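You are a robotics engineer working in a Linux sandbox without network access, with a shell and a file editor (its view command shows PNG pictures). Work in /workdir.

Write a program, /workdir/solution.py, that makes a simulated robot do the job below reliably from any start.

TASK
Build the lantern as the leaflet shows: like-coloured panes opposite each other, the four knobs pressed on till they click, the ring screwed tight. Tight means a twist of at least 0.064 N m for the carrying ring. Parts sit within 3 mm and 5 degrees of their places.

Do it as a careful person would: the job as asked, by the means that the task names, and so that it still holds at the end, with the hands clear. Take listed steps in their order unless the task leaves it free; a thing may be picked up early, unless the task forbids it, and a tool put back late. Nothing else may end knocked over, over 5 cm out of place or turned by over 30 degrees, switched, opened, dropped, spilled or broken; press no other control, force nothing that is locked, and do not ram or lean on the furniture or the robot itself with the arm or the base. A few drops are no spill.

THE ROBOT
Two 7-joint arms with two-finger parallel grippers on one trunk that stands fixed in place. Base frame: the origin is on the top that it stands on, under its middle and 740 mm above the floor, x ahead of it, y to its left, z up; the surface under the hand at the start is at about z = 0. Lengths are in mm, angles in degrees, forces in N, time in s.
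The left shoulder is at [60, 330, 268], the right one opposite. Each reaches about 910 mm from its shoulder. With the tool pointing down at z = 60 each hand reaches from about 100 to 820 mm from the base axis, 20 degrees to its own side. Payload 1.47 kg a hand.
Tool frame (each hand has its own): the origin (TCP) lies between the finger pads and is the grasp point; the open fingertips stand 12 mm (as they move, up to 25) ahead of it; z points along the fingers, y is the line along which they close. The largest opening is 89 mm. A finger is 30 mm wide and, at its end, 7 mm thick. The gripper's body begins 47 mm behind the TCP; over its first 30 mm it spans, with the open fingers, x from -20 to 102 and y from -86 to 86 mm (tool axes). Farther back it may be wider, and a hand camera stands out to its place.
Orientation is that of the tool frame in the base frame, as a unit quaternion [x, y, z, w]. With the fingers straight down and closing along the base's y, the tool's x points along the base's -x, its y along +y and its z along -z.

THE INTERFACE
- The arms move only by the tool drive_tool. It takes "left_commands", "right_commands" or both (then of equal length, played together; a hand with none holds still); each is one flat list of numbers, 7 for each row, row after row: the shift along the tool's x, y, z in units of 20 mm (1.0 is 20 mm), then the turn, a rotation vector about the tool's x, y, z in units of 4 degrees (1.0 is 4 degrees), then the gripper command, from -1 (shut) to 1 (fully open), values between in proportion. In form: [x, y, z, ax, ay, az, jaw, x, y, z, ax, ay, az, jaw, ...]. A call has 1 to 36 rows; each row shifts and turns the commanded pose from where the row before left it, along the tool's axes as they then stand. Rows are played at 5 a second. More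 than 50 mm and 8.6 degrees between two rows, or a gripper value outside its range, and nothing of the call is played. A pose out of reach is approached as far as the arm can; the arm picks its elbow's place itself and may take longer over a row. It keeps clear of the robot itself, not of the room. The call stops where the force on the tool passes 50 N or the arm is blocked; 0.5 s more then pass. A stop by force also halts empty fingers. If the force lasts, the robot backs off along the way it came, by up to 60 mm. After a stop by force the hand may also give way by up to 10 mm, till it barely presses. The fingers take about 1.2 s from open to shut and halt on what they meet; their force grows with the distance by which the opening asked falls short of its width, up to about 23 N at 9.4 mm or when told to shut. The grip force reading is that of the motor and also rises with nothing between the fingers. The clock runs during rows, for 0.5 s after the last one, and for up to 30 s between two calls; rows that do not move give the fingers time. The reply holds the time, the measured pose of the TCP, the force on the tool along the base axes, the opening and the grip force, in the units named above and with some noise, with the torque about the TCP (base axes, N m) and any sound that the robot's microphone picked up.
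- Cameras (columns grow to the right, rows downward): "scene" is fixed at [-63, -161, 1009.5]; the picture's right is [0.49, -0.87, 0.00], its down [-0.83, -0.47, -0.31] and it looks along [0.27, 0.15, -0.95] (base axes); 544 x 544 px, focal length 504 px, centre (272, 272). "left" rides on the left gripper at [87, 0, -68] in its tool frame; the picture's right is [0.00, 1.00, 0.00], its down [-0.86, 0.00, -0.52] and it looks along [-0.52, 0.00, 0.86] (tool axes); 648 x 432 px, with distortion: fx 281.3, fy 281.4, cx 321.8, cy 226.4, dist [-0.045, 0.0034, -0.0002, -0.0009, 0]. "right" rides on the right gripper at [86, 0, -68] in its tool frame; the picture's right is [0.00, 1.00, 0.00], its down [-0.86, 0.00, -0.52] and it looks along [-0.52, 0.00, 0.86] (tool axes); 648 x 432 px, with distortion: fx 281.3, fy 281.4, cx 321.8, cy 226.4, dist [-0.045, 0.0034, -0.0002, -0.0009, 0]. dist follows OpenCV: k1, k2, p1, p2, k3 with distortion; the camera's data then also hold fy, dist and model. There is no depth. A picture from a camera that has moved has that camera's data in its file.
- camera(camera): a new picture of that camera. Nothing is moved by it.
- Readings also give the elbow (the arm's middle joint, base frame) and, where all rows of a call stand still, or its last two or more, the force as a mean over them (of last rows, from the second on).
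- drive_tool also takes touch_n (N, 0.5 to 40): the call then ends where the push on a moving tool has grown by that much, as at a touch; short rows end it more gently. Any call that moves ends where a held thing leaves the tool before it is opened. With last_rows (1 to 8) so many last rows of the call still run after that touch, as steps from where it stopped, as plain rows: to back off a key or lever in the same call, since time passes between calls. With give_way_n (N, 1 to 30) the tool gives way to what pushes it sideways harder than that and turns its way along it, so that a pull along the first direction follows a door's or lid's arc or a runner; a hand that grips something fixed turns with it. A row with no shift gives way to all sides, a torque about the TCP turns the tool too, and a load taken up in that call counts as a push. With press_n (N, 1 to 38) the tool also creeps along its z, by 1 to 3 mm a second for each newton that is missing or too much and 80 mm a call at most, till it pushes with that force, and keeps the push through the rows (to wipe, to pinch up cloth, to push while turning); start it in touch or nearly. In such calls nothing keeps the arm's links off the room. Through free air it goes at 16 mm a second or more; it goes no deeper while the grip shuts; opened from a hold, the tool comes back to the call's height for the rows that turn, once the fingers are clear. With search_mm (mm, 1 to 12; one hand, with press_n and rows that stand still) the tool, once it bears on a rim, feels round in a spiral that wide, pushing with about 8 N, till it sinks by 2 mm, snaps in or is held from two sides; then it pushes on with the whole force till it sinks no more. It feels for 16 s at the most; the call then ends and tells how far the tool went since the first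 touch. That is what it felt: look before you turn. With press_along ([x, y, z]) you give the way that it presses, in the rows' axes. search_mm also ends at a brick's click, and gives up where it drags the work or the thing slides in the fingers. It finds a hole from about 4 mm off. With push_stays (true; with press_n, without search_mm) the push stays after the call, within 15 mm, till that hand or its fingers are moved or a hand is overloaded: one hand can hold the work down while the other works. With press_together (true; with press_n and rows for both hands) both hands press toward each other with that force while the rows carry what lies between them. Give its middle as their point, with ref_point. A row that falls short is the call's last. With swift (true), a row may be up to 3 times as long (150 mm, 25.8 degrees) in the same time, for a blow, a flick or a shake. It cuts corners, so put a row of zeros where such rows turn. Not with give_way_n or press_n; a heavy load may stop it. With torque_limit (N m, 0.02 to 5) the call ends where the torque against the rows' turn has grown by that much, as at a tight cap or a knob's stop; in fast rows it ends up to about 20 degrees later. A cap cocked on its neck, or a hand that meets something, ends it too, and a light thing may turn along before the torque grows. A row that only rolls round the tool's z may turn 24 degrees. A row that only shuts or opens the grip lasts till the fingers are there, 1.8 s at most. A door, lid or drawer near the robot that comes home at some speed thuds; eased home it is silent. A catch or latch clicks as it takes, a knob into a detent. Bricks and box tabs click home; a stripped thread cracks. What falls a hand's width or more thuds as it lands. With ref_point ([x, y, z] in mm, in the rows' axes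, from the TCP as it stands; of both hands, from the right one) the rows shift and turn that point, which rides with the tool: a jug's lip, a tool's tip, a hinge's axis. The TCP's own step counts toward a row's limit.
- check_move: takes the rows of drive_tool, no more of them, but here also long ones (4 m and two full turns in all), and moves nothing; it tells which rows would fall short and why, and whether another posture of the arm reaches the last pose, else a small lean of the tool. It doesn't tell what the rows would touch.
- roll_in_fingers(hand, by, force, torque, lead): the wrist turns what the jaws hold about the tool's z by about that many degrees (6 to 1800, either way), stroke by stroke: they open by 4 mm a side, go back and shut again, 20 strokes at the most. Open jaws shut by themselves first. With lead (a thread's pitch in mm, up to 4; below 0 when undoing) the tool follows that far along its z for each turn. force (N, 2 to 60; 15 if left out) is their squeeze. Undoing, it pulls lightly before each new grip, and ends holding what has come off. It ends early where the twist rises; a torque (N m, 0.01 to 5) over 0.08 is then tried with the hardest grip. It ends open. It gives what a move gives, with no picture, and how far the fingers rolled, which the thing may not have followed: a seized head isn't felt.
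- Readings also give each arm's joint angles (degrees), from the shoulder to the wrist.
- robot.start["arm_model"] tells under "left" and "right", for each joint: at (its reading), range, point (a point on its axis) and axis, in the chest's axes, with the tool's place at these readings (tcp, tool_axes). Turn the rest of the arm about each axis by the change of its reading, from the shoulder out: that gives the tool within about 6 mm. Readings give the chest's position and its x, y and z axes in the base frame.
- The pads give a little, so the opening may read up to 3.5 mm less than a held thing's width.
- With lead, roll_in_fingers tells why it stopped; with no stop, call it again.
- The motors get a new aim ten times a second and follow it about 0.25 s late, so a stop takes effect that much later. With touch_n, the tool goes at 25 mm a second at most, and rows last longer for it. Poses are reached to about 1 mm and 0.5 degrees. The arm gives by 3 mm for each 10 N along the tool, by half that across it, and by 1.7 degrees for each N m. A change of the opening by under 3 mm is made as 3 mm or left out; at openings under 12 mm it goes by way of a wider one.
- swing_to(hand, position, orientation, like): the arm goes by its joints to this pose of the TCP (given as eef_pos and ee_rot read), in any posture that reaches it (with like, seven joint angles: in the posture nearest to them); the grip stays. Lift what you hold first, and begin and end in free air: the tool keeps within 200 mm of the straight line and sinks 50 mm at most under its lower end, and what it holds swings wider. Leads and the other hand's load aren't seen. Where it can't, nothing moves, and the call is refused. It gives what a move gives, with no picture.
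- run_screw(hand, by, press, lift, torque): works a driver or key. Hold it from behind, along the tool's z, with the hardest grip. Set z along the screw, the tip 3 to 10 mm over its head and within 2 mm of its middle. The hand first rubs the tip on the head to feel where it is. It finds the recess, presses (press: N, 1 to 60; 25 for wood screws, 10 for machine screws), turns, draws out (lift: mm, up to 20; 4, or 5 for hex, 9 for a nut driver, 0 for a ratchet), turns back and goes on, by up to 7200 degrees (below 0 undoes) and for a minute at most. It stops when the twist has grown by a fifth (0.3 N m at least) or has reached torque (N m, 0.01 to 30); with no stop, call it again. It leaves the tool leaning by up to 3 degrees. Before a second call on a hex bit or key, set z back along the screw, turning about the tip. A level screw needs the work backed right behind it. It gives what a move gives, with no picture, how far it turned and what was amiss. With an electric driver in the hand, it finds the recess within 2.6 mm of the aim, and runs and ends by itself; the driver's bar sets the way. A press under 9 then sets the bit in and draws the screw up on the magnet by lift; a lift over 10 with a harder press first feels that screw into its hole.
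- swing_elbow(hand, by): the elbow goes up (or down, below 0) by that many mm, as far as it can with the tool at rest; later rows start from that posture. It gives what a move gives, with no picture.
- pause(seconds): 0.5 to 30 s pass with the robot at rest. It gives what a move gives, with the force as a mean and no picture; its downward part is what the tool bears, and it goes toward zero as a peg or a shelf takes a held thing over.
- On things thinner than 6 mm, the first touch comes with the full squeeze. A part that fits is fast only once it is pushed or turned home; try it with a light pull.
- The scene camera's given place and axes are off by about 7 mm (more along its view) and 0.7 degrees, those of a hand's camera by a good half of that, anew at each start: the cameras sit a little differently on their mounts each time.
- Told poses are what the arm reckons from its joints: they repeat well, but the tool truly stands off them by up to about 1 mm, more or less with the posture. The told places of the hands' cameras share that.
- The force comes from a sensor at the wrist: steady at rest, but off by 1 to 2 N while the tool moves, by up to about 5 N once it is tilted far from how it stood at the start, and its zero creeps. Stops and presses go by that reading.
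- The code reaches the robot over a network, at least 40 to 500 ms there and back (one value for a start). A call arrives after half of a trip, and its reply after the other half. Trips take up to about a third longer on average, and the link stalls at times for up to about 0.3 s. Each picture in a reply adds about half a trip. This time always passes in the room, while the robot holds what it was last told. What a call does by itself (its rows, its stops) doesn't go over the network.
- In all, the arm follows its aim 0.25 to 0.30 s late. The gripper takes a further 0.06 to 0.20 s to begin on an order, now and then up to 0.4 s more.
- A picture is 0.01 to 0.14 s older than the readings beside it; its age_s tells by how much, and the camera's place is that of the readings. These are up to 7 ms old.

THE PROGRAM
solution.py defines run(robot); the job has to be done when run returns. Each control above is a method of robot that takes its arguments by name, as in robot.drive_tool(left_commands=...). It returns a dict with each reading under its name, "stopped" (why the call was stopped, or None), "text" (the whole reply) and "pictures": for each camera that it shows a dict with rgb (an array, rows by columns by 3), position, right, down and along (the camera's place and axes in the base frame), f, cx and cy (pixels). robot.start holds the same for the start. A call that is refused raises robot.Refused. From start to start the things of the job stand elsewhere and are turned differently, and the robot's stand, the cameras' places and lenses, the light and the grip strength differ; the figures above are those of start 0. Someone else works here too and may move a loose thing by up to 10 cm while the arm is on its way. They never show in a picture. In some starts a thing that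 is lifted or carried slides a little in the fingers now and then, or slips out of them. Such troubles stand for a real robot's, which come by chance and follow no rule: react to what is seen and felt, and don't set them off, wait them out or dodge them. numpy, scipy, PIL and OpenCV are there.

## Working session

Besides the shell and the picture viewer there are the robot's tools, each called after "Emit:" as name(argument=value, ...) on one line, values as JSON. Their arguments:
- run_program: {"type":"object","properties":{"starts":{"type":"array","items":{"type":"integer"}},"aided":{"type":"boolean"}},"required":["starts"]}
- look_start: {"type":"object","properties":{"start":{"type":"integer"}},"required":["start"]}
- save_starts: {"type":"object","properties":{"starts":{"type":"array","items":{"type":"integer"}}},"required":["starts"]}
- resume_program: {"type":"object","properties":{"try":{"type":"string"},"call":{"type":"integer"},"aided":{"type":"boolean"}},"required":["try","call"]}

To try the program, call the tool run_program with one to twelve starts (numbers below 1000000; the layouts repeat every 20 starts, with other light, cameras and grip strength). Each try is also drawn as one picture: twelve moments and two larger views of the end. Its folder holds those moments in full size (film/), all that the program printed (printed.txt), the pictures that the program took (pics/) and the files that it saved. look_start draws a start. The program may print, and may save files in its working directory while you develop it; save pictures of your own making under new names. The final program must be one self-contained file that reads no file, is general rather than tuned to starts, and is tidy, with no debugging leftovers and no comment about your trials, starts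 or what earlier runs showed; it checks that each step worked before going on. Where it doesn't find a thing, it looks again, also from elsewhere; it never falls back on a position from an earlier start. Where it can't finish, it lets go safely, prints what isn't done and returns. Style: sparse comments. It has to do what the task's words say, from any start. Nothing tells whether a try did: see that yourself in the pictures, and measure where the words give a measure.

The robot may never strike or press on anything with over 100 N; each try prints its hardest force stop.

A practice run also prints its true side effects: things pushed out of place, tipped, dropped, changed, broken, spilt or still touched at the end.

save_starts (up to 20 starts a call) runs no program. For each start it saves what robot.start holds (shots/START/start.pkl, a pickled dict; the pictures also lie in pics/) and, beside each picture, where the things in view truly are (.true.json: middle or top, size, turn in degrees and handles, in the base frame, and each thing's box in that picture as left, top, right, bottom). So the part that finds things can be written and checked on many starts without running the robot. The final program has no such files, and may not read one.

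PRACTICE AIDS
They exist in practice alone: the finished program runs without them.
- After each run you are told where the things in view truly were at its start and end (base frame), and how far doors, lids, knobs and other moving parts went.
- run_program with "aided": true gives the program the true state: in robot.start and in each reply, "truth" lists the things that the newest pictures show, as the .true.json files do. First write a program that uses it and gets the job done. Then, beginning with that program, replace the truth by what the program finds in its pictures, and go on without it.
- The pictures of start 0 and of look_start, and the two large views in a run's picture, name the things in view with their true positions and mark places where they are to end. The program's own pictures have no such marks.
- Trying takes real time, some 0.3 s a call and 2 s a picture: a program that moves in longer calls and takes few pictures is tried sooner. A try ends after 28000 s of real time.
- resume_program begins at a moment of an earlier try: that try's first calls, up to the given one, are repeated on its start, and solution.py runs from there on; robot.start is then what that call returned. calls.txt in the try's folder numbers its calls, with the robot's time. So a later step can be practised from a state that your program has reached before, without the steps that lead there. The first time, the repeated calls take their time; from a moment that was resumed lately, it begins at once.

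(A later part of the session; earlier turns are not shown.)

```bash
cd /workdir; cat src/p6*
```

```text
# ---------------------------------------------------------------- grasps

Grasp = namedtuple('Grasp', 'tool held width opening cost dig', defaults=[0])

# A standing part: how far down its axis the fingertips go, its width there and the opening to come with.
UPRIGHT = {PLINTH: (38.8, 41, 54), BURNER: (16, 42, 56), POST: (75, 14, 32), PANE: (56, 3, 22), ROOF: (42, 24, 44),
           KNOB: (7.5, 16, 28), RING: (23, 6, 26)}
# A lying part: the place on its axis to hold it by, its offset in the fingers and how far they reach past it.
# The first hold leaves the part's foot free, so that it can be fitted.
LYING = {BURNER: [(25, 0, 9)], KNOB: [(13, -7, 5.8)], RING: [(30, 0, 4.2), (6, 10, 5.5)]}


def upright_grasps(part):
    tip, width, opening = UPRIGHT[part.kind]
    grasps = []
    for lean in (0, 14, -14) if part.kind is ROOF else (0,):
        held = turn(x=180) @ shift(z=-fingertip(width)) @ turn(y=lean) @ shift(z=-tip)
        if part.kind is PLINTH:
            # The jaws seat best on the boss midway between the multiples of 30 degrees.
            ways = [(part.pose, held @ turn(z=yaw)) for yaw in range(15, 360, 30)]
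        else:
            ways = [(part.pose @ turn(z=yaw), held) for yaw in range(0, 360, part.kind.period)]
        dig = min(4, 1 + 2 * part.misses) * (part.kind is PLINTH)
        grasps += [Grasp(pose @ inverse(held), held, width, opening, abs(lean) / 3, dig) for pose, held in ways]
    return grasps


def grasp_from_above(part, place, offset, depth, skew, lean, cant, slack, cost):
    frame = flat(*moved(part.pose, (0, 0, place)), heading(part.pose[:3, 2]) + 180 + skew)
    frame = frame @ turn(y=lean) @ turn(x=cant) @ DOWN @ shift(-offset)
    x, y, z = moved(inverse(frame) @ part.pose, part.kind.points).T
    y = y[(np.abs(x) < 16) & (z < depth + 3)]
    width = np.ptp(y)
    tool = frame @ shift(0, y.min() + width / 2, depth - fingertip(width))
    return Grasp(tool, inverse(tool) @ part.pose, width, width + slack, cost)


def fitting_grasps(part):
    """Grasps in which the part can go straight to its seat, the best first."""
    if part.upright or part.kind not in SMALL:
        yield from upright_grasps(part)
    elif part.kind is BURNER:
        for cost, (lean, cant) in enumerate(product((-30, -15, -42, 0), (0, -12, 12))):
            yield grasp_from_above(part, *LYING[BURNER][0], 0, lean, cant, 14, cost)
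    elif not part.leaning and abs(tilt(part.pose) - part.kind.lying[0]) < 10:
        for slack in (11, 6):
            yield grasp_from_above(part, *LYING[part.kind][0], 0, 0, 0, slack, 11 - slack)


@lru_cache(None)
def variations():
    """Ways of coming at a part, each with its cost, the plainest first."""
    skews = {0: 0, 22: 3.5, 45: 10, 68: 12, 90: 9, 112: 12, 135: 10, 158: 3.5}
    ways = product(skews, (0, 180), (0, 14, -14, 28, -28, 42, -42), (0, 14, -14), (0, 7, -7, 11, -11), (0, 2, 3.5), (11, 6))
    return sorted((skews[skew] + abs(lean) / 7 + abs(cant) / 4 + offset ** 2 / 40 + less * 1.5 + (11 - slack) * 0.6,
                   skew - half_turn, lean, cant, offset, less, slack)
                  for skew, half_turn, lean, cant, offset, less, slack in ways)


def grasps_clash(a, b):
    """Whether two hands would be in each other's way."""
    boxes = gripper_boxes(a.tool, a.width) + gripper_boxes(a.tool, a.opening)
    return any(room_along([b.tool], cloud_of(opening), boxes) < 3 for opening in (b.width, b.opening))


@lru_cache(None)
def crosswise_grasps(kind):
    """Grasps on a post or a pane that stands at the origin; those that leave its top free cost less."""
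    model = Part(kind, np.eye(4))
    if kind is POST:
        width, openings, roll, places, depths = 14, (30, 21), 0, (50, 38, 62, 26, 75, 90), (5.5, 2)
    else:
        width, openings, roll, places, depths = 78, (89, 84), 90, (46, 32, 60), (9, 4.5, 0.3)
    ways = [(shift(z=35) @ turn(z=180) @ shift(z=-fingertip(UPRIGHT[kind][1])), *UPRIGHT[kind][1:], 2, 0)]
    for place, depth, opening, angle in product(places, depths, openings, range(-150, 151, 15)):
        sine, cosine = np.abs(np.sin(np.radians(angle))), np.abs(np.cos(np.radians(angle)))
        if sine > 0.45 and (kind is POST or cosine < 0.01 + (depth > 1) * depth / 8):
            tool = flat(0, 0, place, roll) @ turn(y=angle) @ DOWN @ shift(z=(depth - 15.5 * cosine) / sine - fingertip(width))
            cost = abs(place - places[0]) / 8 + (depths[0] - depth) * 0.8 + (openings[0] - opening) * 0.7
            ways.append((tool, width, opening, cost + 4 * cosine + (angle > 0), 2.7 * (depth < 1)))
    grasps = [Grasp(tool, inverse(tool), *rest) for tool, *rest in ways]
    return [grasp._replace(cost=grasp.cost + 20 * all(grasps_clash(grasp, other) for other in upright_grasps(model)))
            for grasp in grasps if room_along([grasp.tool], cloud_of(grasp.opening), model.boxes()) > 2]


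def long_grasps(part):
    """Grasps on a fallen post or pane from above, the best first; a post rolls square as the fingers shut on it."""
    grasps = []
    for roll, grasp in product(range(0, 360, 15 if part.kind is POST else 180), crosswise_grasps(part.kind)):
        tool = part.pose @ turn(z=roll) @ grasp.tool
        if tilt(tool) > 125:
            grasps.append(grasp._replace(tool=tool, cost=grasp.cost + (180 - tilt(tool) + abs((roll + 45) % 90 - 45)) / 8))
    return sorted(grasps, key=lambda grasp: grasp.cost)


def any_grasps(part):
    """Grasps that will do for laying the part down elsewhere or for handing it over, the best first."""
    if part.kind in LONG:
        yield from long_grasps(part)
        return
    if part.upright:
        yield from upright_grasps(part)
    for cost, skew, lean, cant, offset, less, slack in variations():
        for place, shifted, depth in LYING[part.kind]:
            by_socket = part.kind is RING and shifted
            aside = offset / 3 + shifted * np.cos(np.radians(skew)) if by_socket else offset
            grasp = grasp_from_above(part, place, aside, depth - less, skew, lean, cant, slack, cost)
            if grasp.width < 26 if by_socket else not (part.kind is RING and part.leaning and abs(skew) != 90):
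                yield grasp


# ---------------------------------------------------------------- routes

Route = namedtuple('Route', 'hand top near goal joints cost grasp', defaults=[None])


def cloud_of(opening, kind=None, held=None):
    """The gripper's points in the tool frame, with those of its load."""
    points, room = gripper_cloud(round(opening))
    if kind is None:
        return points, room
    return np.vstack([points, moved(held, kind.cloud)]), np.r_[room, np.zeros(len(kind.cloud))]


def room_along(poses, cloud, boxes, least=-np.inf):
    room = 40
    for pose in poses:
        room = clearance(moved(pose, cloud[0]), cloud[1], boxes, room, least)
        if room < least:
            break
    return room


def follow(scene, hand, joints, poses):
    """The posture in which the arm ends when it follows the poses from a posture, or None."""
    path = [joints]
    for pose in poses:
        reached = hand.arm.solve(pose, path[-1], 12)
        if not len(reached) or np.abs(reached[0] - path[-1]).max() > 40:
            return None
        path.append(reached[0])
    return path[-1] if scene.arm_room(hand, path[1:]) >= 0 else None


def plan_route(scene, hand, goal, opening, back, load=(), without=(), kind=None, least=0.8):
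    """The way down from flying height to a pose by way of a pose near it, or None.

    load is (kind, pose in the tool frame); it is kept clear from the near pose up. kind is what the fingers come
    around: a small part may be, and a long one must be, approached along the tool's axis.
    """
    boxes = scene.obstacles(without, hand)
    bare, loaded = cloud_of(opening), cloud_of(opening, *load)
    room = room_along([goal], bare, boxes)
    postures = hand.postures(goal) if room >= least else []
    axis, aloft = -goal[:3, 2], min(3, 2 * least + 1.4)
    inward = UP + 0.5 * turn(z=heading(np.array([340, 0]) - goal[:2, 3]))[:3, 0]
    ways = [(UP, UP)] + [(axis, UP), (axis, axis)] * bool(kind in SMALL and 0.5 < axis[2] < 0.99) + [(UP, inward)]
    if kind in LONG:
        ways = ways * bool(axis[2] > 0.99) + list(product([axis + aside * goal[:3, 0] for aside in (0, 0.3, -0.3)], (UP, inward)))
    for first, second in ways if postures else ():
        near = shift(*first * back) @ goal
        rise = max(10, scene.height() + 40 - moved(near, loaded[0])[:, 2].min())
        top = shift(*second * rise / second[2]) @ near
        if (room_along(along(goal, near, 12), bare, boxes, least) < least
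                or room_along(along(near, top, 25), loaded, boxes, aloft) < aloft or room_along([top], loaded, boxes) < 12
                or first is not UP and room_along(along(goal, near, 12)[1:], loaded, boxes) < -2 * (kind in LONG)):
            continue
        for posture in postures[:3]:
            joints = follow(scene, hand, posture, through([goal, near, top], 60))
            if joints is not None and not hand.bars(goal, joints):
                cost = hand.arm.strain(posture)[0] + hand.effort(joints) + 2 * max(0, 2 - room)
                return Route(hand, top, near, goal, joints, cost)
    return None


def easiest(routes, batch=6, shunned=()):
    """The routes that exist, sorted by their cost a few at a time; those like a shunned one come last."""
    def fresh(route):
        failures = sum(alike(route.goal, other.goal) for other in shunned)
        if failures:
            stale.append(route._replace(cost=route.cost + 10 * failures))
        return not failures

    stale, routes = [], filter(fresh, filter(None, routes))
    while some := list(islice(routes, batch)):
        yield from sorted(some, key=lambda route: route.cost + sum(route.hand is other.hand for other in shunned) / 2)
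    yield from sorted(stale, key=lambda route: route.cost)


def pick_routes(scene, hands, part, grasps, least=0.8):
    boxes = scene.obstacles([part])
    back = {POST: 64, PANE: 55, ROOF: 55}.get(part.kind, 50)
    for grasp in grasps:
        if all(room_along([grasp.tool], cloud_of(opening), boxes, least) >= least for opening in (grasp.width, grasp.opening)):
            for hand in hands:
                load = () if part.kind is PLINTH or part.state == 'offered' else (part.kind, grasp.held)
                route = plan_route(scene, hand, grasp.tool, grasp.opening, back, load, [part], part.kind, least)
                if route:
                    yield route._replace(cost=route.cost + grasp.cost, grasp=grasp)


def pushes(scene, part):
    """Shifts along the ground that would bring a part more into the open, the best first."""
    boxes, points = scene.obstacles([part]), moved(part.pose, part.kind.cloud)
    cloud, least = cloud_of(min(86, 2 * part.kind.half.max() + 10)), min(0, clearance(points, np.zeros(len(points)), boxes)) - 1.5

    def possible(way):
        ahead = way / length(way)
        behind = part.middle + ahead * (((points - part.middle) @ ahead).min() - 12) + 10 * UP
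        swept = np.vstack([points + way * share for share in span(0.1, 1, 0.1)])
        return min(box.distance(behind) for box in boxes) > 6 and clearance(swept, np.zeros(len(swept)), boxes) > least

    def freedom(way):
        place = part.middle + way
        tools = [flat(*place[:2], scene.level(place) + 9, yaw) @ turn(y=lean) @ DOWN @ shift(z=-fingertip(40))
                 for yaw in range(0, 360, 45) for lean in (0, 18, -18)]
        rooms = np.clip([room_along([tool], cloud, boxes) for tool in tools], -30, 4)
        return np.sort(rooms)[12:].mean() - length(place - (320, 0, 0)) / 150 - length(way) / 80

    ways = [turn(z=heading(scene.tray[:3, 0]) + yaw)[:3, 0] * far for yaw in range(0, 360, 15) for far in (35, 70, 110)]
    ways = sorted(filter(possible, ways), key=freedom, reverse=True)[:16]
    return [way for way in ways if freedom(way) > freedom(np.zeros(3)) - 1]


def push_routes(scene, hands, part, least):
    """Routes that set shut fingers down behind a part; the grasp's pose is where they then push it to."""
    boxes, cloud = scene.obstacles([part]), cloud_of(0)
    ground = FELT * (moved(part.pose, part.kind.points)[:, 2].min() > FELT / 2)
    stances = product((90, -90, 70, -70, 110, -110, 0, 180), (0, 12, -12, 23, -23), (0, 14, -14, 28, -28), (0, 5, -5, 10, -10))
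    stances = sorted(stances, key=lambda stance: abs(abs(stance[0]) - 90) / 3 + np.abs(stance[1:]) @ (0.4, 0.4, 1))
    for way, (yaw, lean, cant, aside) in product(pushes(scene, part), stances):
        tool = turn(z=yaw) @ turn(y=lean) @ turn(x=cant) @ DOWN
        tips = moved(tool, grid(span(-15.5, 15.5, 2), (-7, 0, 7), [fingertip(0)]))
        offset = np.r_[(0, aside) - tips[:, :2].mean(0), (1.5 if part.kind is PANE else 2.5) - tips[:, 2].min()]
        _, y, z = (tips + offset).T
        meeting = ((np.abs(y) < 0.3 * part.kind.half.max()) & (z < 1.4 * part.kind.lying[1])).any()
        tool = flat(*part.middle[:2], ground, heading(way)) @ shift(*offset) @ tool
        if meeting and room_along([tool], cloud, boxes, least) >= least:
            behind = (shift(*way * -back / length(way)) @ tool for back in range(12, 200, 3))
            start = next(pose for pose in behind if room_along([pose], cloud, part.boxes()) > 5)
            end = shift(*way * (1 + 5 / length(way))) @ start
            for hand in hands if room_along(along(start, end, 12), cloud, boxes, least) >= least else ():
                route = plan_route(scene, hand, start, 0, 50, kind=KNOB, least=least)
                if route and follow(scene, hand, route.joints, through([route.top, route.near, start, end], 60)) is not None:
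                    yield route._replace(grasp=Grasp(end, None, 0, 0, 0))


# How a part goes into its seat: how far above it the two first meet, from how far above the seat is looked at,
# how far short the part may stop, the push that tells a touch, the opening that lets go, and where the seat is
# felt for, across the fingers and along their closing line. A post swings in the fingers with every touch.
Fit = namedtuple('Fit', 'entry hover slack touch release probes', defaults=[
    [(0, 0)] + [point[:2] for radius, count in ((2.3, 6), (4.4, 10))
                for point in sorted(circle(radius, 0, count), key=lambda point: abs(point[1]))]])
FITS = {BURNER: Fit(6, 40, 3.5, 5, 58), PANE: Fit(94, 128, 5.5, 6, 22),
        POST: Fit(16, 48, 7, 5, 32, [(0, 0), (-1.8, 0), (1.8, 0), (0, 1.8), (0, -1.8)]),
        ROOF: Fit(14, 110, 6, 7, 44), KNOB: Fit(10, 34, 3.5, 5, 28), RING: Fit(10, 34, 2.2, 5, 48)}


def seat_routes(scene, hand, kind, held, seat):
    for yaw in range(0, 360, kind.period if kind in (POST, PANE, ROOF) else 15):
        yield plan_route(scene, hand, seat @ turn(z=yaw) @ inverse(held), FITS[kind].release, FITS[kind].hover, (kind, held))


def press_routes(scene, hands, knob):
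    """Routes that bring shut fingers onto a knob's tip: their side if the tool is level already, else their end."""
    tip = moved(knob.pose, UP * 26)
    ways = [(hand, hand.aim, (-15, 0, fingertip(0) - 12)) for hand in hands if hand.aim[2, 0] > 0.98]
    # Under a push the arm gives way outward; the finger's width is laid that way.
    ways += [(hand, turn(z=heading(tip - hand.base) + yaw) @ DOWN, (0, 3.5, fingertip(0)))
             for yaw in (0, 180, 30, 210, -30, 150, 90, 270) for hand in sorted(hands, key=lambda hand: length(tip - hand.base))]
    for hand, tool, contact in ways:
        goal = shift(*(tip - moved(tool, contact))) @ tool
        route = plan_route(scene, hand, goal, 0, 16, without=[knob])
        yield route and route._replace(grasp=Grasp(goal, inverse(goal) @ knob.pose, 0, 0, 0))


def vantages(scene, hands, place, distance):
    """Routes to poses from which a camera looks at a place."""
    for farther, lean in ((0, 8), (30, 20), (70, 31), (130, 8), (130, 20), (200, 14), (200, 31)):
        for yaw, hand in product(range(0, 360, 45), hands):
            tool = flat(*place, yaw) @ turn(y=lean) @ DOWN
            tool = tool @ shift(*-moved(CAMERA, (0, 0, distance + farther)))
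            eye = moved(tool, CAMERA[:3, 3])
            if not any(box.hides(eye, place + UP * 8 - eye, 0, 0.85) for box in scene.things()):
                route = plan_route(scene, hand, tool, 89, 0, least=10)
                yield route and route._replace(cost=route.cost + farther / 10)


def offer_routes(scene, giver, taker, grasp, site):
    """Routes on which a hand holds its load out, beside the site, for a grasp that is given in the load's frame."""
    kind, own = giver.part.kind, inverse(giver.held)
    level = np.eye(4)
    level[:3, :3] = Rotation.align_vectors((0, -giver.side, 0), own[:3, 2] - grasp.tool[:3, 2])[0].as_matrix()

    def cost(pose):
        axes, (x, y, z) = pose[:3, :3] @ (own + grasp.tool)[:3, 2], moved(pose, kind.middle)
        return 3 * axes[2] - axes[0] + z / 100 + abs(y) / 200 - min(160, length((x, y) - site[:2, 3])) / 50

    poses = [flat(x, y, z, yaw) @ turn(y=spin) @ level @ shift(*-kind.middle)
             for x, y, z, yaw, spin in product((320, 420), (-140, 0, 140), (230, 310), (0, -25, 25), range(0, 360, 30))]
    for pose in sorted(poses, key=cost)[:150]:
        route = plan_route(scene, giver, pose @ own, giver.opening, 70, (kind, giver.held), kind=kind, least=10)
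        joints = route and follow(scene, giver, route.joints, through([route.top, route.near, route.goal], 60))
        if joints is not None:
            there, later = copy(giver), copy(scene)
            there.pose, there.joints, there.part = route.goal, joints, Part(kind, pose, state='offered')
            later.hands, later.parts = [there, taker], scene.parts + [there.part]
            for other in pick_routes(later, [taker], there.part, [grasp._replace(tool=pose @ grasp.tool)], 2):
                yield route._replace(cost=route.cost + other.cost + cost(pose), grasp=grasp)


def rest_routes(scene, later, takers, hand, opening):
    """Routes that lay a hand's load down where each of the takers could later pick it up for fitting."""
    kind, pose = hand.part.kind, hand.part.pose
    slope, height = (0, kind.half[2]) if hand.part.upright else kind.lying
    places = grid(span(170, 510, 20), span(-420, 420, 20), [25])
    free = np.min([box.distance(places) for box in scene.things() + later.things()], 0)
    costs = np.minimum(free, 110) / -40 + length(places - hand.pose[:3, 3]) / 400 + np.abs(places[:, 1]) / 300
    costs += [1.5 * (scene.level(place) == 0) + 99 * (abs(scene.from_edge(place)) < 32) for place in places]
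    points, room = cloud_of(opening, kind, hand.held)
    costs += 99 * (free < 42)
    while costs.min() < 50:
        place = places[np.argmin(costs)]
        costs[length(places - place) < 35] = 99
        for direction in range(0, 360, 45):
            laid = Part(kind, kind.pose((*place[:2], scene.level(place) + height), direction, slope))
            if not all(any(pick_routes(later, [taker], laid, islice(fitting_grasps(laid), 4), 1.1)) for taker in takers):
                continue
            for share in (1, 0.6, 0):
                change = turn(z=direction) @ turn(y=share * (slope - tilt(pose))) @ turn(z=-heading(pose[:3, 2]))
                tool = change @ pose @ inverse(hand.held)
                tool[:3, 3] += laid.middle - moved(tool @ hand.held, kind.middle)
                tool = raised(tool, scene.level(place) + 1 - (moved(tool, points)[:, 2] - room).min())
                if moved(tool @ hand.held, kind.points)[:, 2].min() < scene.level(place) + 7:
                    route = plan_route(scene, hand, tool, opening, 45, (kind, hand.held))
                    yield route and route._replace(cost=route.cost + 5 * (1 - share))
```

```bash
cd /workdir; cat src/p8*
```

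```text
# ---------------------------------------------------------------- finding things

EDGES = {PLINTH: PLINTH_EDGES, POST: POST_EDGES, ROOF: ROOF_EDGES}
TOP_EDGES = {PLINTH: PLINTH_EDGES, POST: POST_TOP_EDGES, PANE: PANE_TOP_EDGES, ROOF: ROOF_EDGES}
LEANS = [(0, 0), (9, 0), (-9, 0), (0, 9), (0, -9)]


class Scout(Crew):
    """Finds the parts with the hands' cameras and keeps track of them."""

    def __init__(self, robot):
        super().__init__(robot)
        self.plinth, self.surveyed = None, False

    def survey(self):
        scene = self.scene
        for hand in self.hands:
            self.leave(hand)
            hand.open(89)
            views = [hand.look('fingers')]
            hand.grip(35)
            calibrate_on_fingers(hand.lens, views + [hand.look('fingers')])
        views = self.sweep()
        scene.parts = []
        scene.tray, scene.leaflet = find_tray(views), find_leaflet(views)
        scene.stock_racks()
        pose = scene.find_plate(views, PLINTH)
        if pose is None:
            raise Failed('the plinth is not seen')
        self.plinth = Part(PLINTH, pose)
        scene.parts.append(self.plinth)
        for hand in sorted(self.hands, key=lambda hand: hand.parked):
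            views += self.calibrate(hand)
        scene.parts = [self.plinth]
        scene.tray = find_tray([view.place() for view in views])
        scene.stock_racks()
        scene.tell_colours(views)
        scene.take_stock(views)
        self.surveyed = True
        log('tray', ps(scene.tray), 'leaflet', scene.leaflet is not None and ps(scene.leaflet))  #D

    def calibrate(self, hand):
        before = hand.lens.fix
        for distance in (190, 215, 240):
            views = self.views_of(moved(self.plinth.pose, UP * PLINTH_HEIGHT), 3, distance, [hand])
            pose = self.scene.find_plate(views, PLINTH)
            if pose is not None:
                self.plinth.pose = pose
                pose, matched = calibrate_on_plinth(hand.lens, views, pose)
                log('calibrated', hand.name, matched, hand.lens.fix, ps(pose))  #D
                if matched > 0.5:
                    self.plinth.pose = pose
                    return views
            hand.lens.fix = before
        raise Failed(f'the {hand.name} camera does not show the plinth well')

    def search(self, part):
        """Looks for a lost part: around where it was, then everywhere."""
        for place in [None] if part.sought or part.pose is None else [np.r_[part.middle[:2], 20], None]:
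            part.sought = True
            views = self.sweep() if place is None else self.views_of(place, 3, 290)
            if part.kind in SMALL:
                self.scene.take_stock(views)
            else:
                pose = self.trace(views, part, place) if part.kind in LONG else self.scene.find_plate(views, part.kind)
                if pose is not None:
                    part.locate(pose)
                    tlog(views[-1], part)  #D
            if part.state != 'lost':
                return

    def trace(self, views, part, place):
        """The pose of a fallen post or pane, from these pictures and two close ones; or None."""
        rough = self.scene.find_long(views, part, place)[0]
        place = moved(rough, part.kind.middle)
        pose, matched = self.scene.find_long(views + self.views_of(place, 2, 190), part, place, [rough])
        return pose if matched > (0.4 if part.kind is PANE else 0.33) else None

    def inspect(self, part):
        """Finds from close pictures how a loose part lies."""
        if part.kind in LONG:
            return part.lose(part.pose)
        place = part.middle
        views = self.views_of(place, 2)
        patches = [Patch(view, part.kind, place, self.scene.evidence(view, [part])[part.kind.material]) for view in views]
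        found = self.scene.identify(patches, place)
        if found is None:
            part.lose(part.pose)
            raise Failed(f'the {part.kind.name} is no longer where it was')
        part.pose, part.leaning, part.inspected = found.pose, found.leaning, True
        tlog(views[-1], part)  #D

    def sight(self, view, part, pose):
        """Where a picture shows a part that is expected at a pose; None if it is not there."""
        if part.kind is BURNER and part.upright:
            pose, matched = seek_bowl(view, pose, (5, 5, 0), [(0, 0)])
        elif part.kind in SMALL:
            values = self.scene.evidence(view, [part])[part.kind.material]
            patch = Patch(view, part.kind, moved(pose, part.kind.middle), values, 8)
            if patch.shown(pose) < 0.4:
                return pose
            pose = refine([patch], pose, False).pose
            log('  sight', part.kind.name, ps(pose), 'fill %.2f con %.2f' % (patch.fill(pose), patch.contrast(pose)))  #D
            return pose if patch.fill(pose) > (0.2 if part.kind is BURNER else 0.45) and patch.contrast(pose) > 0.8 else None
        else:
            boxes = self.scene.things([part] * (part.kind is POST))
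            pose, matched = seek_pose(view, EDGES[part.kind], pose, (5, 5, 0), [2.5, 2.5, 0.9, 0.1, 0.1, 1], boxes)
        log('  sight', part.kind.name, ps(pose), 'matched %.2f' % matched)  #D
        return pose if matched > 0.35 else None

    def sight_load(self, hand, view):
        """Corrects how the load sits in the fingers, where the picture shows it clearly."""
        kind, pose = hand.part.kind, view.tool @ hand.held
        if kind is BURNER:
            pose, quality = seek_bowl(view, pose, (3, 3, 4), LEANS)
        elif kind in SMALL:
            mirrored = view.map('dark').clip(0) * (view.map('felt') < 0) * 1.3 - 1
            behind = self.scene.backdrop() + [box for part in self.scene.standing() for box in part.boxes()]
            values = np.maximum(view.map(kind.material), mirrored) * ~view.hidden(view.fingers(), 0) * ~view.hidden(behind, 3)
            patch, pivot = Patch(view, kind, moved(pose, kind.middle), values), shift(z=20)

            def posed(step):
                return nudged(view.tool @ pivot, [step[0], step[3], step[1], 0, 3 * step[2], 0]) @ inverse(pivot) @ hand.held

            pose = fit_outline([patch], posed, 4, np.array([0.15, 1.5, 0.8, 6])).pose
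            quality = patch.fill(pose)
        elif kind in LONG and not hand.bound_for:
            pose, quality = fit_crosswise(view, kind, hand.held)
        elif kind is PANE:
            pose, quality = seek_pane(view, pose), 1
        elif kind is POST:
            pose, quality = seek_post(view, pose)
        else:
            pose, quality = seek_pose(view, ROOF_EDGES, pose, (3, 0, 8), (1.5, 0.5, 3, 1, 2, 3), Part(kind, pose).boxes())
        log('  load', kind.name, (inverse(view.tool) @ pose - hand.held)[:3, 3], rotation_between(hand.held, inverse(view.tool) @ pose), 'q %.2f' % quality)  #D
        if quality > (0.3 if kind is POST else 0.38):
            hand.held = inverse(view.tool) @ pose
        tlog(view, Part(kind, view.tool @ hand.held, state='held'))  #D

    def sight_lantern(self, hand, view):
        """Corrects the place of the lantern from the topmost parts that a picture shows of it."""
        built = self.scene.of(ROOF, 'fitted') or [self.plinth] + self.scene.of(POST, 'fitted')
        frame = self.plinth.pose
        edges = np.vstack([placed(inverse(frame) @ part.pose, TOP_EDGES[part.kind]) for part in built])
        boxes = self.scene.things() + (Part(hand.part.kind, view.tool @ hand.held).boxes() if hand.part else [])
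        if view.shows(moved(frame, edges[:, :3]), boxes).sum() < 30:
            return
        fits = []
        for reach, yaw in ((5, 0), (25, 0), (25, 4), (25, -4), (25, 8), (25, -8)):
            if not any(matched > 0.4 for _, matched in fits):
                fits.append(seek_pose(view, edges, frame @ turn(z=yaw), (reach, reach, 0), [2.5, 2.5, 0.9, 0.1, 0.1, 1], boxes))
        pose, matched = fits[-1] if fits[-1][1] > 0.4 else fits[0]
        log('  lantern', (pose - frame)[:3, 3], '%.1f matched %.2f' % (rotation_between(frame, pose)[2], matched), len(fits))  #D
        if matched < 0.25:
            if all(part.state != 'fitted' for part in self.scene.standing([self.plinth])):
                self.plinth.lose(frame)
            raise Failed('the lantern is not seen where it stood')
        change = flat(*pose[:2, 3], FELT, heading(pose[:3, 0])) @ inverse(frame)
        for part in self.scene.parts:
            if part.state == 'fitted':
                part.pose = change @ part.pose

    def confirm(self, hand, part):
        """Checks that a part sits where it was put, from elsewhere too if the first picture doesn't show it."""
        for views in (lambda: [hand.look('done_' + part.kind.name)],
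                      lambda: self.views_of(moved(part.pose, 2 * part.kind.middle), 2, 150, [hand])):
            for view in views():
                tlog(view, part)  #D
                if part.kind is BURNER:
                    pose, matched = seek_bowl(view, part.pose, (5, 5, 0), LEANS)
                else:
                    pose, matched = seek_pose(view, TOP_EDGES[part.kind], part.pose, (3, 3, 0), [1.5, 1.5, 0.9, 0.1, 0.1, 1],
                                              self.scene.things())
                log('  verify', (pose - part.pose)[:3, 3], 'tilt %.1f matched %.2f' % (tilt(pose), matched))  #D
                if matched > (0.6 if part.kind is PANE else 0.35):
                    if part.kind is BURNER and (tilt(pose) > 5 or apart(pose, part.pose) > 3.5):
                        part.pose, part.state, part.inspected = pose, 'loose', True
                        raise Failed('the burner sits askew')
                    return
        part.lose(part.pose)
        raise Failed(f'the {part.kind.name} is not in its seat')


# ---------------------------------------------------------------- picking up and laying down

class Porter(Scout):
    """Takes parts up and puts them down."""

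    def __init__(self, robot):
        super().__init__(robot)
        self.site, self.failures = None, 0

    @property
    def least(self):
        """The room that the fingers keep; it shrinks as attempts fail."""
        return max(-1.0, 0.8 - 0.4 * max(0, self.failures - 1))

    def routes_to(self, part, grasps, batch=6, keep=None):
        hands = [hand for hand in self.hands if hand.part is None]
        return easiest(filter(keep, pick_routes(self.scene, hands, part, grasps, self.least)), batch, self.shunned)

    def reach(self, route, part):
        """Brings the open fingers from the route's near pose around a part."""
        hand, goal = route.hand, part.pose @ inverse(route.grasp.held)
        if part.state != 'offered':
            goal[2, 3] = route.goal[2, 3]
        near = shift(*(route.near - route.goal)[:3, 3]) @ goal
        if room_along(along(goal, near, 12), cloud_of(route.grasp.opening), self.scene.obstacles([part])) < -1.2:
            raise Failed(f'the {part.kind.name} needs another grasp')
        self.move(hand, near)
        hand.way_out.insert(0, near)
        self.move(hand, between(near, goal, 0.35), step=15)
        lag = (hand.aim - hand.pose)[:3, 3]
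        fix = shift(*0.8 * lag * (length(lag) > 1.2))
        if length(lag) > 1.2:
            self.move(hand, fix @ hand.aim)
        hand.go(fix @ goal @ shift(z=route.grasp.dig), step=4, touch_n=5)
        if apart(hand.pose, goal) > (3 if hand.stopped else 4) + route.grasp.dig:
            part.inspected = False
            raise Failed(f'the fingers meet something on the way to the {part.kind.name}')
        if hand.stopped:
            hand.go(between(hand.aim, near, 0.02))
        return goal

    def grab(self, part, routes, bound_for):
        """Shuts a hand on a part, where it is seen just before."""
        part.misses += 1
        route = self.approach(routes)
        hand, grasp = route.hand, route.grasp
        part.pose = grasp.tool @ grasp.held
        if part.kind not in LONG or part.kind is POST and bound_for:
            view = hand.look('grab_' + part.kind.name)
            pose = self.sight(view, part, part.pose)
            if pose is None and part.kind is not POST:
                part.lose(part.pose)
                raise Failed(f'the {part.kind.name} is no longer where it was')
            part.pose = part.pose if pose is None else pose
            tlog(view, part)  #D
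        goal = self.reach(route, part)
        hand.grip(0)
        hand.drive(hand.still(1))
        if not max(1.5, grasp.width - 5 if bound_for or part.kind in LONG else 4) < hand.opening < grasp.width + 4:
            part.inspected = False
            if hand.opening < 1.5 and part.kind not in SMALL and part.state != 'offered':
                part.lose(part.pose)
            hand.grip(grasp.opening)
            raise Failed(f'the fingers missed the {part.kind.name}')
        hand.part, hand.bound_for, part.state = part, bound_for, 'held'
        hand.held = inverse(hand.pose) @ goal @ grasp.held
        hand.held[1, 3] = grasp.held[1, 3]
        return hand

    def pick(self, part, routes, bound_for=None):
        hand = self.grab(part, routes, bound_for)
        self.move(hand, between(hand.aim, hand.way_out[0], 0.4), step=5)
        self.move(hand, hand.way_out[0], step=15, wait=1)
        hand.way_out.pop(0)
        part.misses = 0
        if bound_for and part.kind in (KNOB, RING):
            self.sight_load(hand, hand.look('held_' + part.kind.name))

    def pick_anyhow(self, part):
        """Picks a part up so that it can be laid down elsewhere or handed over; False if no hand can take it."""
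        if not any(self.routes_to(part, any_grasps(part), 1)):
            return False
        if not part.inspected:
            self.inspect(part)
        if part.state == 'loose':
            self.pick(part, self.routes_to(part, any_grasps(part), 4))
        return True

    def push(self, part):
        """Pushes a part into the open with the shut fingers; False if there is no way to."""
        routes, part.misses = easiest(push_routes(self.scene, self.hands, part, self.least), 2, self.shunned), 0
        first = list(islice(routes, 1))
        if not first:
            return False
        route = self.approach(chain(first, routes))
        hand, way = route.hand, (route.grasp.tool - route.goal)[:3, 3]
        log('  push', part.kind.name, part.middle, way)  #D
        hand.way_out.insert(0, route.near)
        part.lose(part.pose)
        self.move(hand, between(route.near, route.goal, 0.35), step=15)
        hand.go(route.goal, step=3, touch_n=3)
        if apart(hand.pose, route.goal) > 3:
            raise Failed(f'the fingers meet something on the way to the {part.kind.name}')
        start = raised(hand.aim, 0.8 * bool(hand.stopped))
        hand.go(start)
        hand.go(shift(*way) @ start, step=3, touch_n=7)
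        part.pose = shift(*(hand.pose - start)[:2, 3]) @ part.pose
        self.move(hand, start, step=15)
        return True

    def lay_down(self, hand, takers):
        """Lays a small part on a free place where the takers, or else any hand, can pick it up for fitting."""
        part, opening = hand.part, hand.opening + 14
        later = self.scene.later(part.kind, self.site)
        routes = (easiest(rest_routes(self.scene, later, hands, hand, opening), 3, self.shunned) for hands in (takers, [hand]))
        route = self.approach(chain.from_iterable(routes))
        hand.way_out.insert(0, route.near)
        self.move(hand, raised(route.goal, 22), step=15)
        hand.go(raised(route.goal, -2), step=2.5, touch_n=3)
        part.inspected, part.leaning, part.handy = False, False, True
        self.let_go(hand, opening, 'loose')

    def hand_over(self, giver, seat):
        """Passes a post or a pane to the other hand: by its top if that is free, else so that its top comes free."""
        part, taker = giver.part, self.other(giver)
        self.sight_load(giver, giver.look('cross_' + part.kind.name))
        own = Grasp(inverse(giver.held), giver.held, giver.opening, min(89, giver.opening + 16), 0)
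        by_top = [grasp._replace(cost=3 * abs(grasp.tool[:3, 1] @ own.tool[:3, 1]))
                  for grasp in upright_grasps(Part(part.kind, np.eye(4)))]
        others = [grasp._replace(tool=turn(z=yaw) @ grasp.tool) for grasp in crosswise_grasps(part.kind) if grasp.cost < 4
                  for yaw in range(0, 360, part.kind.period)]
        free = (grasp for grasps in (by_top, others) for grasp in sorted(grasps, key=lambda grasp: grasp.cost)
                if not grasps_clash(own, grasp))
        routes = (route for grasp in islice(free, 6)
                  for route in islice(offer_routes(self.scene, giver, taker, grasp, self.site), 6))
        route = self.approach(easiest(routes, 12, self.shunned))
        giver.way_out.insert(0, route.near)
        self.move(giver, route.goal, step=15, wait=2)
        self.sight_load(giver, giver.look('offer_' + part.kind.name))
        part.pose, part.state = giver.pose @ giver.held, 'offered'
        grasp = route.grasp._replace(tool=part.pose @ route.grasp.tool)
        self.grab(part, self.routes_to(part, [grasp]), seat if any(route.grasp is other for other in by_top) else None)
        part.state = 'offered'
        self.let_go(giver, own.opening)

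    def separate(self, hand):
        """Takes the empty hand away after a hand-over."""
        self.park(self.other(hand))
        hand.part.state, hand.way_out = 'held', hand.way_out[-1:]
        self.leave(hand)

    def put_back(self, hand):
        """Returns a post, a pane or the roof to its rack."""
        part, slipping = hand.part, hand.slipping
        held = shift(z=45 * slipping) @ hand.held
        route = self.approach(easiest(seat_routes(self.scene, hand, part.kind, held, part.home), 4, self.shunned))
        hand.way_out.insert(0, route.near)
        if slipping:
            hand.go(raised(route.goal, -15), step=5, touch_n=3)
        else:
            self.lower(hand, route.goal, FITS[POST])
        self.let_go(hand, FITS[part.kind].release)
        part.lose(part.home)
```

```bash
cd /workdir; cat src/p9*
```

```text
# ---------------------------------------------------------------- the job

PITCH = 1
TIGHT = 0.095


class Seat:
    """A place in the plinth's frame, and the part that has been put there."""

    def __init__(self, kind, pose, red=False):
        self.kind, self.pose, self.red = kind, pose, red
        self.part, self.fast, self.misses, self.turned = None, False, 0, 0

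    @property
    def filled(self):
        return self.part is not None and self.part.state == 'fitted'

    @property
    def done(self):
        return self.filled and (self.fast or self.kind not in (KNOB, RING))

    def takes(self, part):
        return self.kind is part.kind and self.red == part.red and not self.filled


def lantern_seats():
    return ([Seat(BURNER, shift(z=PLINTH_HEIGHT))]
            + [Seat(POST, shift(43 * i, 43 * j, 22)) for i, j in CORNERS]
            + [Seat(PANE, turn(z=yaw) @ shift(0, 43, PLINTH_HEIGHT), yaw % 180 > 0) for yaw in (90, 270, 0, 180)]
            + [Seat(ROOF, shift(z=133))]
            + [Seat(KNOB, shift(43 * i, 43 * j, 138)) for i, j in CORNERS]
            + [Seat(RING, shift(z=193))])


class Job(Porter):
    """Builds the lantern, one step after the other."""

    def __init__(self, robot):
        super().__init__(robot)
        # A fit to a poor picture can also end in a numerical error.
        self.troubles = Failed, robot.Refused, ValueError, LookupError, StopIteration, cv2.error
        self.seats, self.tidied = lantern_seats(), []

    # ---- the plinth and the room around it

    def choose_site(self):
        """A place on the tray for the lantern, square to it and as far from the small parts as can be."""
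        scene = self.scene
        small = scene.small_parts()
        stuck = [part for part in small if not any(self.routes_to(part, any_grasps(part), 1))]
        yaw = 90 * round(heading((inverse(scene.tray) @ self.plinth.pose)[:3, 0]) / 90)

        def cost(site):
            gaps = [(block(site, 64, 0, 99).distance(part.middle) - part.kind.half.max(), part in stuck) for part in small]
            return (((site[0, 3] - 300) / 25) ** 2 + (site[1, 3] / 90) ** 2 + apart(site, self.plinth.pose) / 150
                    + sum((1 + 9 * hard) * (3 * (gap < 10) + 2 * ramp(gap, 70, 10)) for gap, hard in gaps))

        def works(site):
            posts = [box for seat in self.seats if seat.kind is POST for box in Part(POST, site @ seat.pose).boxes()]
            grasps = [upright_grasps(pane)[0].tool for pane in scene.of(PANE)]
            return (block(site, 64, 0, 99).distance(moved(scene.tray, (*PEGS[0], 20))) > 10
                    and room_along(grasps, cloud_of(22), posts) > 3)

        sites = [scene.tray @ flat(x, y, FELT, yaw) for x in span(-40, 40, 10) for y in span(-60, 70, 10)]
        return next(filter(works, sorted(sites, key=cost)))

    def on_site(self, part):
        points = moved(part.pose, part.kind.points)
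        return clearance(points, np.full(len(points), 8), Part(LANTERN, self.site).boxes()) < 0

    def tidy(self, stage):
        """Takes up a small part that lies on the site, or that could not be taken once the lantern stands."""
        for part in self.scene.small_parts():
            if not part.handy:
                later, near = self.scene.later(part.kind, self.site), block(self.site, 64, 0, 99).distance(part.middle) < 90
                grasps = chain(fitting_grasps(part), [] if near else any_grasps(part))
                part.handy = not self.on_site(part) and any(pick_routes(later, self.hands, part, grasps, 1.1))
                log('TIDY', part.kind.name, part.middle) if not part.handy else None  #D
                if not part.handy and self.failures < 4 and self.pick_anyhow(part):
                    return
        self.tidied.append(stage)

    def plan(self):
        self.site = self.choose_site()
        log('SITE', ps(self.site), 'plinth', ps(self.plinth.pose))  #D

    def plinth_ways(self):
        """Free ways for the plinth to its site, the lowest first; on the lowest it is only lightened and slid."""
        scene, pose = self.scene, self.plinth.pose
        start = flat(*pose[:2, 3], FELT, heading(pose[:3, 0]))
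        end = min((self.site @ turn(z=yaw) for yaw in range(0, 360, 90)), key=lambda pose: length(rotation_between(start, pose)))
        sagging, boxes = (PLINTH.cloud - 6 * UP, np.zeros(len(PLINTH.cloud))), scene.things([self.plinth])
        least = min(5, room_along([start], sagging, boxes) - 0.5, room_along([end], sagging, boxes) - 0.5)
        stops = [between(start, end, 0.5) @ shift(*place) for place in grid(span(-150, 150, 30), span(-150, 150, 30), [0])]
        stops = [stop @ turn(*rotation_between(stop, other)) for stop in stops + [start, end] for other in (stop, start, end)
                 if scene.from_edge(stop[:3, 3]) < max(-10, scene.from_edge(start[:3, 3]) + 1)]
        stops.sort(key=lambda stop: round(apart(start, stop) + apart(stop, end)))
        for height in (2, 12, 24, 34, 56, 90)[int(scene.from_edge(start[:3, 3]) > 35):]:
            ways = ([raised(pose, height) for pose in (start, stop, end)] for stop in stops)
            yield from islice((way for way in ways if room_along(through(way, 10), sagging, boxes, least) >= least), 5)

    def can_carry(self, hand, joints, tools):
        return (room_along(through(tools, 15), cloud_of(42), self.scene.obstacles([self.plinth], hand), 0) >= 0
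                and follow(self.scene, hand, joints, through(tools, 60)) is not None)

    def set_plinth(self):
        scene, plinth = self.scene, self.plinth
        if plinth.state == 'lost':
            self.search(plinth)
        if plinth.state == 'lost':
            raise Failed('the plinth is not found')
        if any(map(self.on_site, scene.small_parts())):
            self.site, self.tidied = None, []
            raise Failed('the site is not free')
        if plinth.state == 'held':
            self.set_down(self.loaded())

        def leads_on(route, way):
            tools = [route.top] + [pose @ inverse(route.grasp.held) for pose in way]
            return not route.hand.bars(route.goal, route.joints) and self.can_carry(route.hand, route.joints, tools)

        routes = list(self.routes_to(plinth, upright_grasps(plinth), 24))
        hand = self.grab(plinth, (route for way in self.plinth_ways() for route in routes if leads_on(route, way)), plinth)
        ways = ([pose @ inverse(hand.held) for pose in way] for way in self.plinth_ways())
        way = next((way for way in ways if self.can_carry(hand, hand.joints, way) and hand.can_go(*way)), None)
        if way is None:
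            raise Failed('the plinth cannot be brought to its site')
        log('  way', *[ps(pose @ hand.held) for pose in way])  #D
        for pose, step in zip(way, (2, 6, 6)):
            hand.way_out = [raised(pose, 50), raised(pose, 150)]
            self.move(hand, pose, step=step, twist=2.5)
        self.set_down(hand)
        pose = self.sight(hand.look('plinth_down'), plinth, plinth.pose)
        if pose is None or apart(pose, self.site) > 10:
            plinth.lose(plinth.pose)
            raise Failed('the plinth is not on its site')
        self.site = plinth.pose = flat(*pose[:2, 3], FELT, heading(pose[:3, 0]))
        plinth.state = 'fitted'

    def set_down(self, hand):
        """Lowers the load until what is under it bears it, and lets go."""
        lowest = moved(hand.aim @ hand.held, hand.part.kind.points)[:, 2].min()
        hand.go(raised(hand.aim, -4 - lowest), step=3, touch_n=9 if hand.part is self.plinth else 4)
        hand.way_out = [raised(hand.aim, 55), raised(hand.aim, 170)]
        self.let_go(hand, hand.opening + 16, 'loose')

    # ---- fitting parts

    def can_fit(self, hand, held, seat):
        return any(seat_routes(self.scene, hand, seat.kind, held, self.plinth.pose @ seat.pose))

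    def seat_for(self, part):
        return next(seat for seat in self.seats if seat.takes(part))

    def search(self, part):
        """Also sees whether a lost post or pane has dropped into its seat."""
        super().search(part)
        if part.kind in LONG and part.state == 'loose' and part.upright:
            for seat in self.seats:
                if seat.takes(part) and apart(part.pose, self.plinth.pose @ seat.pose) < 3:
                    seat.part, part.state = part, 'fitted'

    def fetch(self, seat):
        """Picks up a part of a seat's kind: for fitting if that can be done, else so that it can be made handier."""
        kind, known = seat.kind, {}

        def routes(part):
            def fits(route):
                key = route.hand, part.red, tuple(np.round(route.grasp.held[:3].ravel() * 3))
                if key not in known:
                    known[key] = self.can_fit(route.hand, route.grasp.held, self.seat_for(part))
                return known[key]

            return self.routes_to(part, fitting_grasps(part), 6, fits)

        if kind is not ROOF and any(self.push(part) for part in self.scene.of(kind, 'loose') if part.misses > 2):
            return None
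        for state in ('loose', 'racked') if self.failures < 3 else ('racked', 'loose'):
            parts = sorted(self.scene.of(kind, state), key=lambda part: not part.inspected)
            options = [(route.cost - 3 * part.inspected + 50 * (part.red != seat.red), index)
                       for index, part in enumerate(parts) for route in islice(routes(part), 1)]
            rough = [part for part in parts if state == 'loose' and kind is not ROOF and not part.inspected]
            if options:
                part = parts[min(options)[1]]
                return self.inspect(part) if part in rough else self.pick(part, routes(part), self.seat_for(part))
            if state == 'loose' and kind is not ROOF and any(map(self.pick_anyhow, parts)):
                return None
            if rough:
                return self.inspect(rough[0])
        for part in self.scene.of(kind, 'loose') * (kind is not ROOF):
            if self.push(part):
                return None
            part.inspected = self.failures % 4 < 3
        for part in self.scene.of(kind, 'lost')[:1]:
            self.search(part)
        raise Failed(f'no {kind.name} can be taken')

    def put_down(self, hand):
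        """Lays a small part down for a hand that can fit it."""
        seat = next(seat for seat in self.seats if not seat.done)
        takers = self.hands
        if seat.kind is hand.part.kind and self.plinth.state == 'fitted':
            model = Part(seat.kind, seat.kind.pose((0, 0, 0), 0, seat.kind.lying[0]))
            held = next(fitting_grasps(model)).held
            takers = [taker for taker in (hand, self.other(hand)) if self.can_fit(taker, held, seat)][:1]
        self.lay_down(hand, takers)

    def mount(self, seat):
        """Fits the part in the hand to its seat."""
        hand, fit = self.loaded(), FITS[seat.kind]
        part = hand.part
        seat.misses += 1
        if part.kind in SMALL and seat.misses % 2 == 0:
            hand.bound_for = None
        routes = seat_routes(self.scene, hand, part.kind, hand.held, self.plinth.pose @ seat.pose)
        route = self.approach(easiest(routes, 12, self.shunned))
        if hand.slipping:
            raise Failed(f'the {part.kind.name} is slipping')
        place = seat.pose @ turn(z=heading((inverse(self.plinth.pose @ seat.pose) @ route.goal @ hand.held)[:3, 0]))
        view = hand.look('over_' + part.kind.name)
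        if part.kind not in (KNOB, RING):
            self.sight_load(hand, view)
        else:  #D
            tlog(view, Part(part.kind, view.tool @ hand.held, state='held'))  #D
        self.sight_lantern(hand, view)
        goal = self.plinth.pose @ place @ inverse(hand.held)
        near = raised(goal, fit.hover)
        self.move(hand, near)
        hand.way_out.insert(0, near)
        hand.heard = ''
        try:
            self.lower(hand, goal, fit)
        except Failed:
            # A part that slips out now may well drop into its seat; the checks that follow will tell.
            if hand.part or part.kind in LONG:
                raise
        seat.part, seat.fast, seat.turned = part, 'snap' in hand.heard and part.kind is KNOB, 0
        part.pose, part.state = self.plinth.pose @ place, 'fitted'
        self.let_go(hand, fit.release)
        if part.kind not in (KNOB, RING):
            self.confirm(hand, part)
        else:  #D
            tlog(hand.look('done_' + part.kind.name), part)  #D

    def click(self, seat):
        """Presses a knob home with the shut fingers."""
        knob = seat.part
        route = self.approach(easiest(press_routes(self.scene, self.hands, knob), 1, self.shunned))
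        hand = route.hand
        if route.goal[2, 2] < -0.9:
            self.sight_lantern(hand, hand.look('press'))
        goal = knob.pose @ inverse(route.grasp.held)
        hand.way_out.insert(0, raised(goal, 16))
        self.move(hand, hand.way_out[0])
        rest = hand.force
        hand.go(raised(goal, -8), step=2, touch_n=4)
        log('  tip at %.1f' % (hand.pose[2, 3] - goal[2, 3]))  #D
        if not hand.stopped:
            knob.lose(knob.pose)
            raise Failed('the knob is not on its pin')
        before, hand.heard = hand.pose[2, 3], ''
        for force in (25, 32, 38):
            if not hand.heard:
                self.press(hand, force, rest)
        if 'snap' not in hand.heard or 'pop' in hand.heard:
            self.move(hand, raised(goal, 6), step=4)
            hand.go(raised(goal, -8), step=2, touch_n=4)
            log('  tip now at %.1f' % (hand.pose[2, 3] - goal[2, 3]))  #D
            if not hand.stopped or hand.pose[2, 3] > max(before - 1.2, goal[2, 3] - 1.5):
                raise Failed('the knob does not click')
        seat.fast = True
        self.move(hand, hand.way_out[0], step=8)
        hand.way_out.pop(0)

    def stroke(self, hand, rest, most):
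        """Turns the ring, in small steps where it resists; gives the angle and whether it is tight."""
        start, angle, careful, twists = hand.aim, 0, 0, [0]
        while angle < (most + 20 if careful else most - 3):
            if careful:
                hand.go(hand.aim @ turn(z=1.2), wait=2)
                careful -= 1
                twists.append(hand.torque[2] - rest)
                if twists[-1] > 1.5 * TIGHT or min(twists[-2:]) > TIGHT:
                    return angle, True
            else:
                step = min(60, most - angle)
                hand.go(hand.aim @ shift(z=PITCH * step / 400) @ turn(z=step), twist=10, torque_limit=0.05)
                careful = 30 if hand.stopped else 0
            angle = (rotation_between(start, hand.aim)[2] + 90) % 360 - 90
        return angle, False

    def screw(self, seat):
        """Turns the ring down by its hoop, stroke by stroke, until it is tight."""
        ring = seat.part
        route = self.approach(self.routes_to(ring, [grasp._replace(opening=46) for grasp in upright_grasps(ring)], 4))
        hand, ring.pose = route.hand, route.grasp.tool @ route.grasp.held
        view = hand.look('ring')
        self.sight_lantern(hand, view)
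        tlog(view, ring)  #D
        self.reach(route, ring)
        for _ in range(20):
            if hand.roll > 60:
                for _ in range(2):
                    self.move(hand, hand.aim @ turn(z=-90), twist=22)
            hand.drive(hand.still(3))
            rest = hand.torque[2]
            hand.grip(0)
            if hand.opening < 3:
                hand.grip(46)
                ring.lose(ring.pose)
                raise Failed('the ring is not on its thread')
            angle, tight = self.stroke(hand, rest, min(180, 95 - hand.roll))
            seat.turned += angle
            ring.pose = ring.pose @ shift(z=-PITCH * angle / 360) @ turn(z=-angle)
            hand.grip(46)
            log('  turned %.0f' % seat.turned, tight, 'roll %.0f' % hand.roll)  #D
            if tight:
                tlog(hand.look('tight'), ring)  #D
                seat.fast = seat.turned > 3 * 360
                break
        if not seat.fast:
            raise Failed('the ring does not go down on its thread')

    # ---- the order of the steps

    def next_step(self):
        """The first thing that remains to be done, with its arguments; None once the lantern is built."""
        hand = self.loaded()
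        seat = next((seat for seat in self.seats if not seat.done), None)
        if not self.surveyed:
            return self.survey,
        if hand and hand.part is self.plinth:
            return self.set_plinth,
        if hand and (hand.offering or hand.slipping):
            return self.separate if hand.offering else self.put_back, hand
        if hand and hand.bound_for and self.plinth.state == 'fitted':
            return self.mount, hand.bound_for
        if hand:
            return (self.put_down, hand) if hand.part.kind in SMALL else (self.hand_over, hand, self.seat_for(hand.part))
        if seat is None:
            return None
        for part in self.scene.parts:
            if part.state == 'lost' and not part.sought:
                return self.search, part
        if self.site is None:
            return self.plan,
        stage = seat.kind if self.plinth.state == 'fitted' else PLINTH
        if stage not in self.tidied + [POST, KNOB, RING]:
            return self.tidy, stage
        if stage is PLINTH:
            return self.set_plinth,
        if not seat.filled:
            return self.fetch, seat
        return self.click if seat.kind is KNOB else self.screw, seat

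    def progress(self):
        return self.surveyed + (self.surveyed and self.plinth.state == 'fitted') + sum(seat.done for seat in self.seats)

    def build(self):
        """Takes the steps until the lantern stands or too many of them have led nowhere."""
        best, steps, trouble = 0, 0, 'the steps lead nowhere'
        while step := self.next_step():
            if steps > 45 or self.failures > 12:
                raise Failed(trouble)
            steps, self.route = steps + 1, None
            for hand in self.hands:
                hand.may_flip = self.failures > 3 or hand.part is not None and flipped(hand.joints)
                hand.barred = hand.barred * (steps > 1 and self.failures % 5 < 4)
            log('STEP', step[0].__name__, *[getattr(getattr(a, 'kind', a), 'name', '') for a in step[1:]], '@%.0f' % self.hands[0].reply['time'])  #D
            try:
                step[0](*step[1:])
            except self.troubles as error:
                log('FAILED', error, '' if isinstance(error, Failed) else 'EXC ' + __import__('traceback').format_exc())  #D
                self.failures, trouble = self.failures + 1, error
                self.shunned += [self.route] * bool(self.route)
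            if self.progress() > best:
                best, steps, self.failures, self.shunned = self.progress(), 0, 0, []

    def finish(self):
        """Puts down what is still held and takes the hands away."""
        for attempt in range(4):
            with suppress(*self.troubles):
                hand = self.loaded()
                if hand and hand.offering:
                    self.separate(hand)
                if hand and (hand.part is self.plinth or attempt > 1):
                    self.set_down(hand)
                elif hand and hand.part.kind in SMALL:
                    self.lay_down(hand, [])
                elif hand:
                    self.put_back(hand)
                for hand in self.hands:
                    self.park(hand)

    def undone(self):
        return ', '.join(dict.fromkeys(seat.kind.name for seat in self.seats if not seat.done))


def run(robot):
    job = Job(robot)
    try:
        job.build()
    except Exception as error:
        print(f'Not done: {job.undone()} ({error}).')
        log('EXC', __import__('traceback').format_exc())  #D
    job.finish()
```

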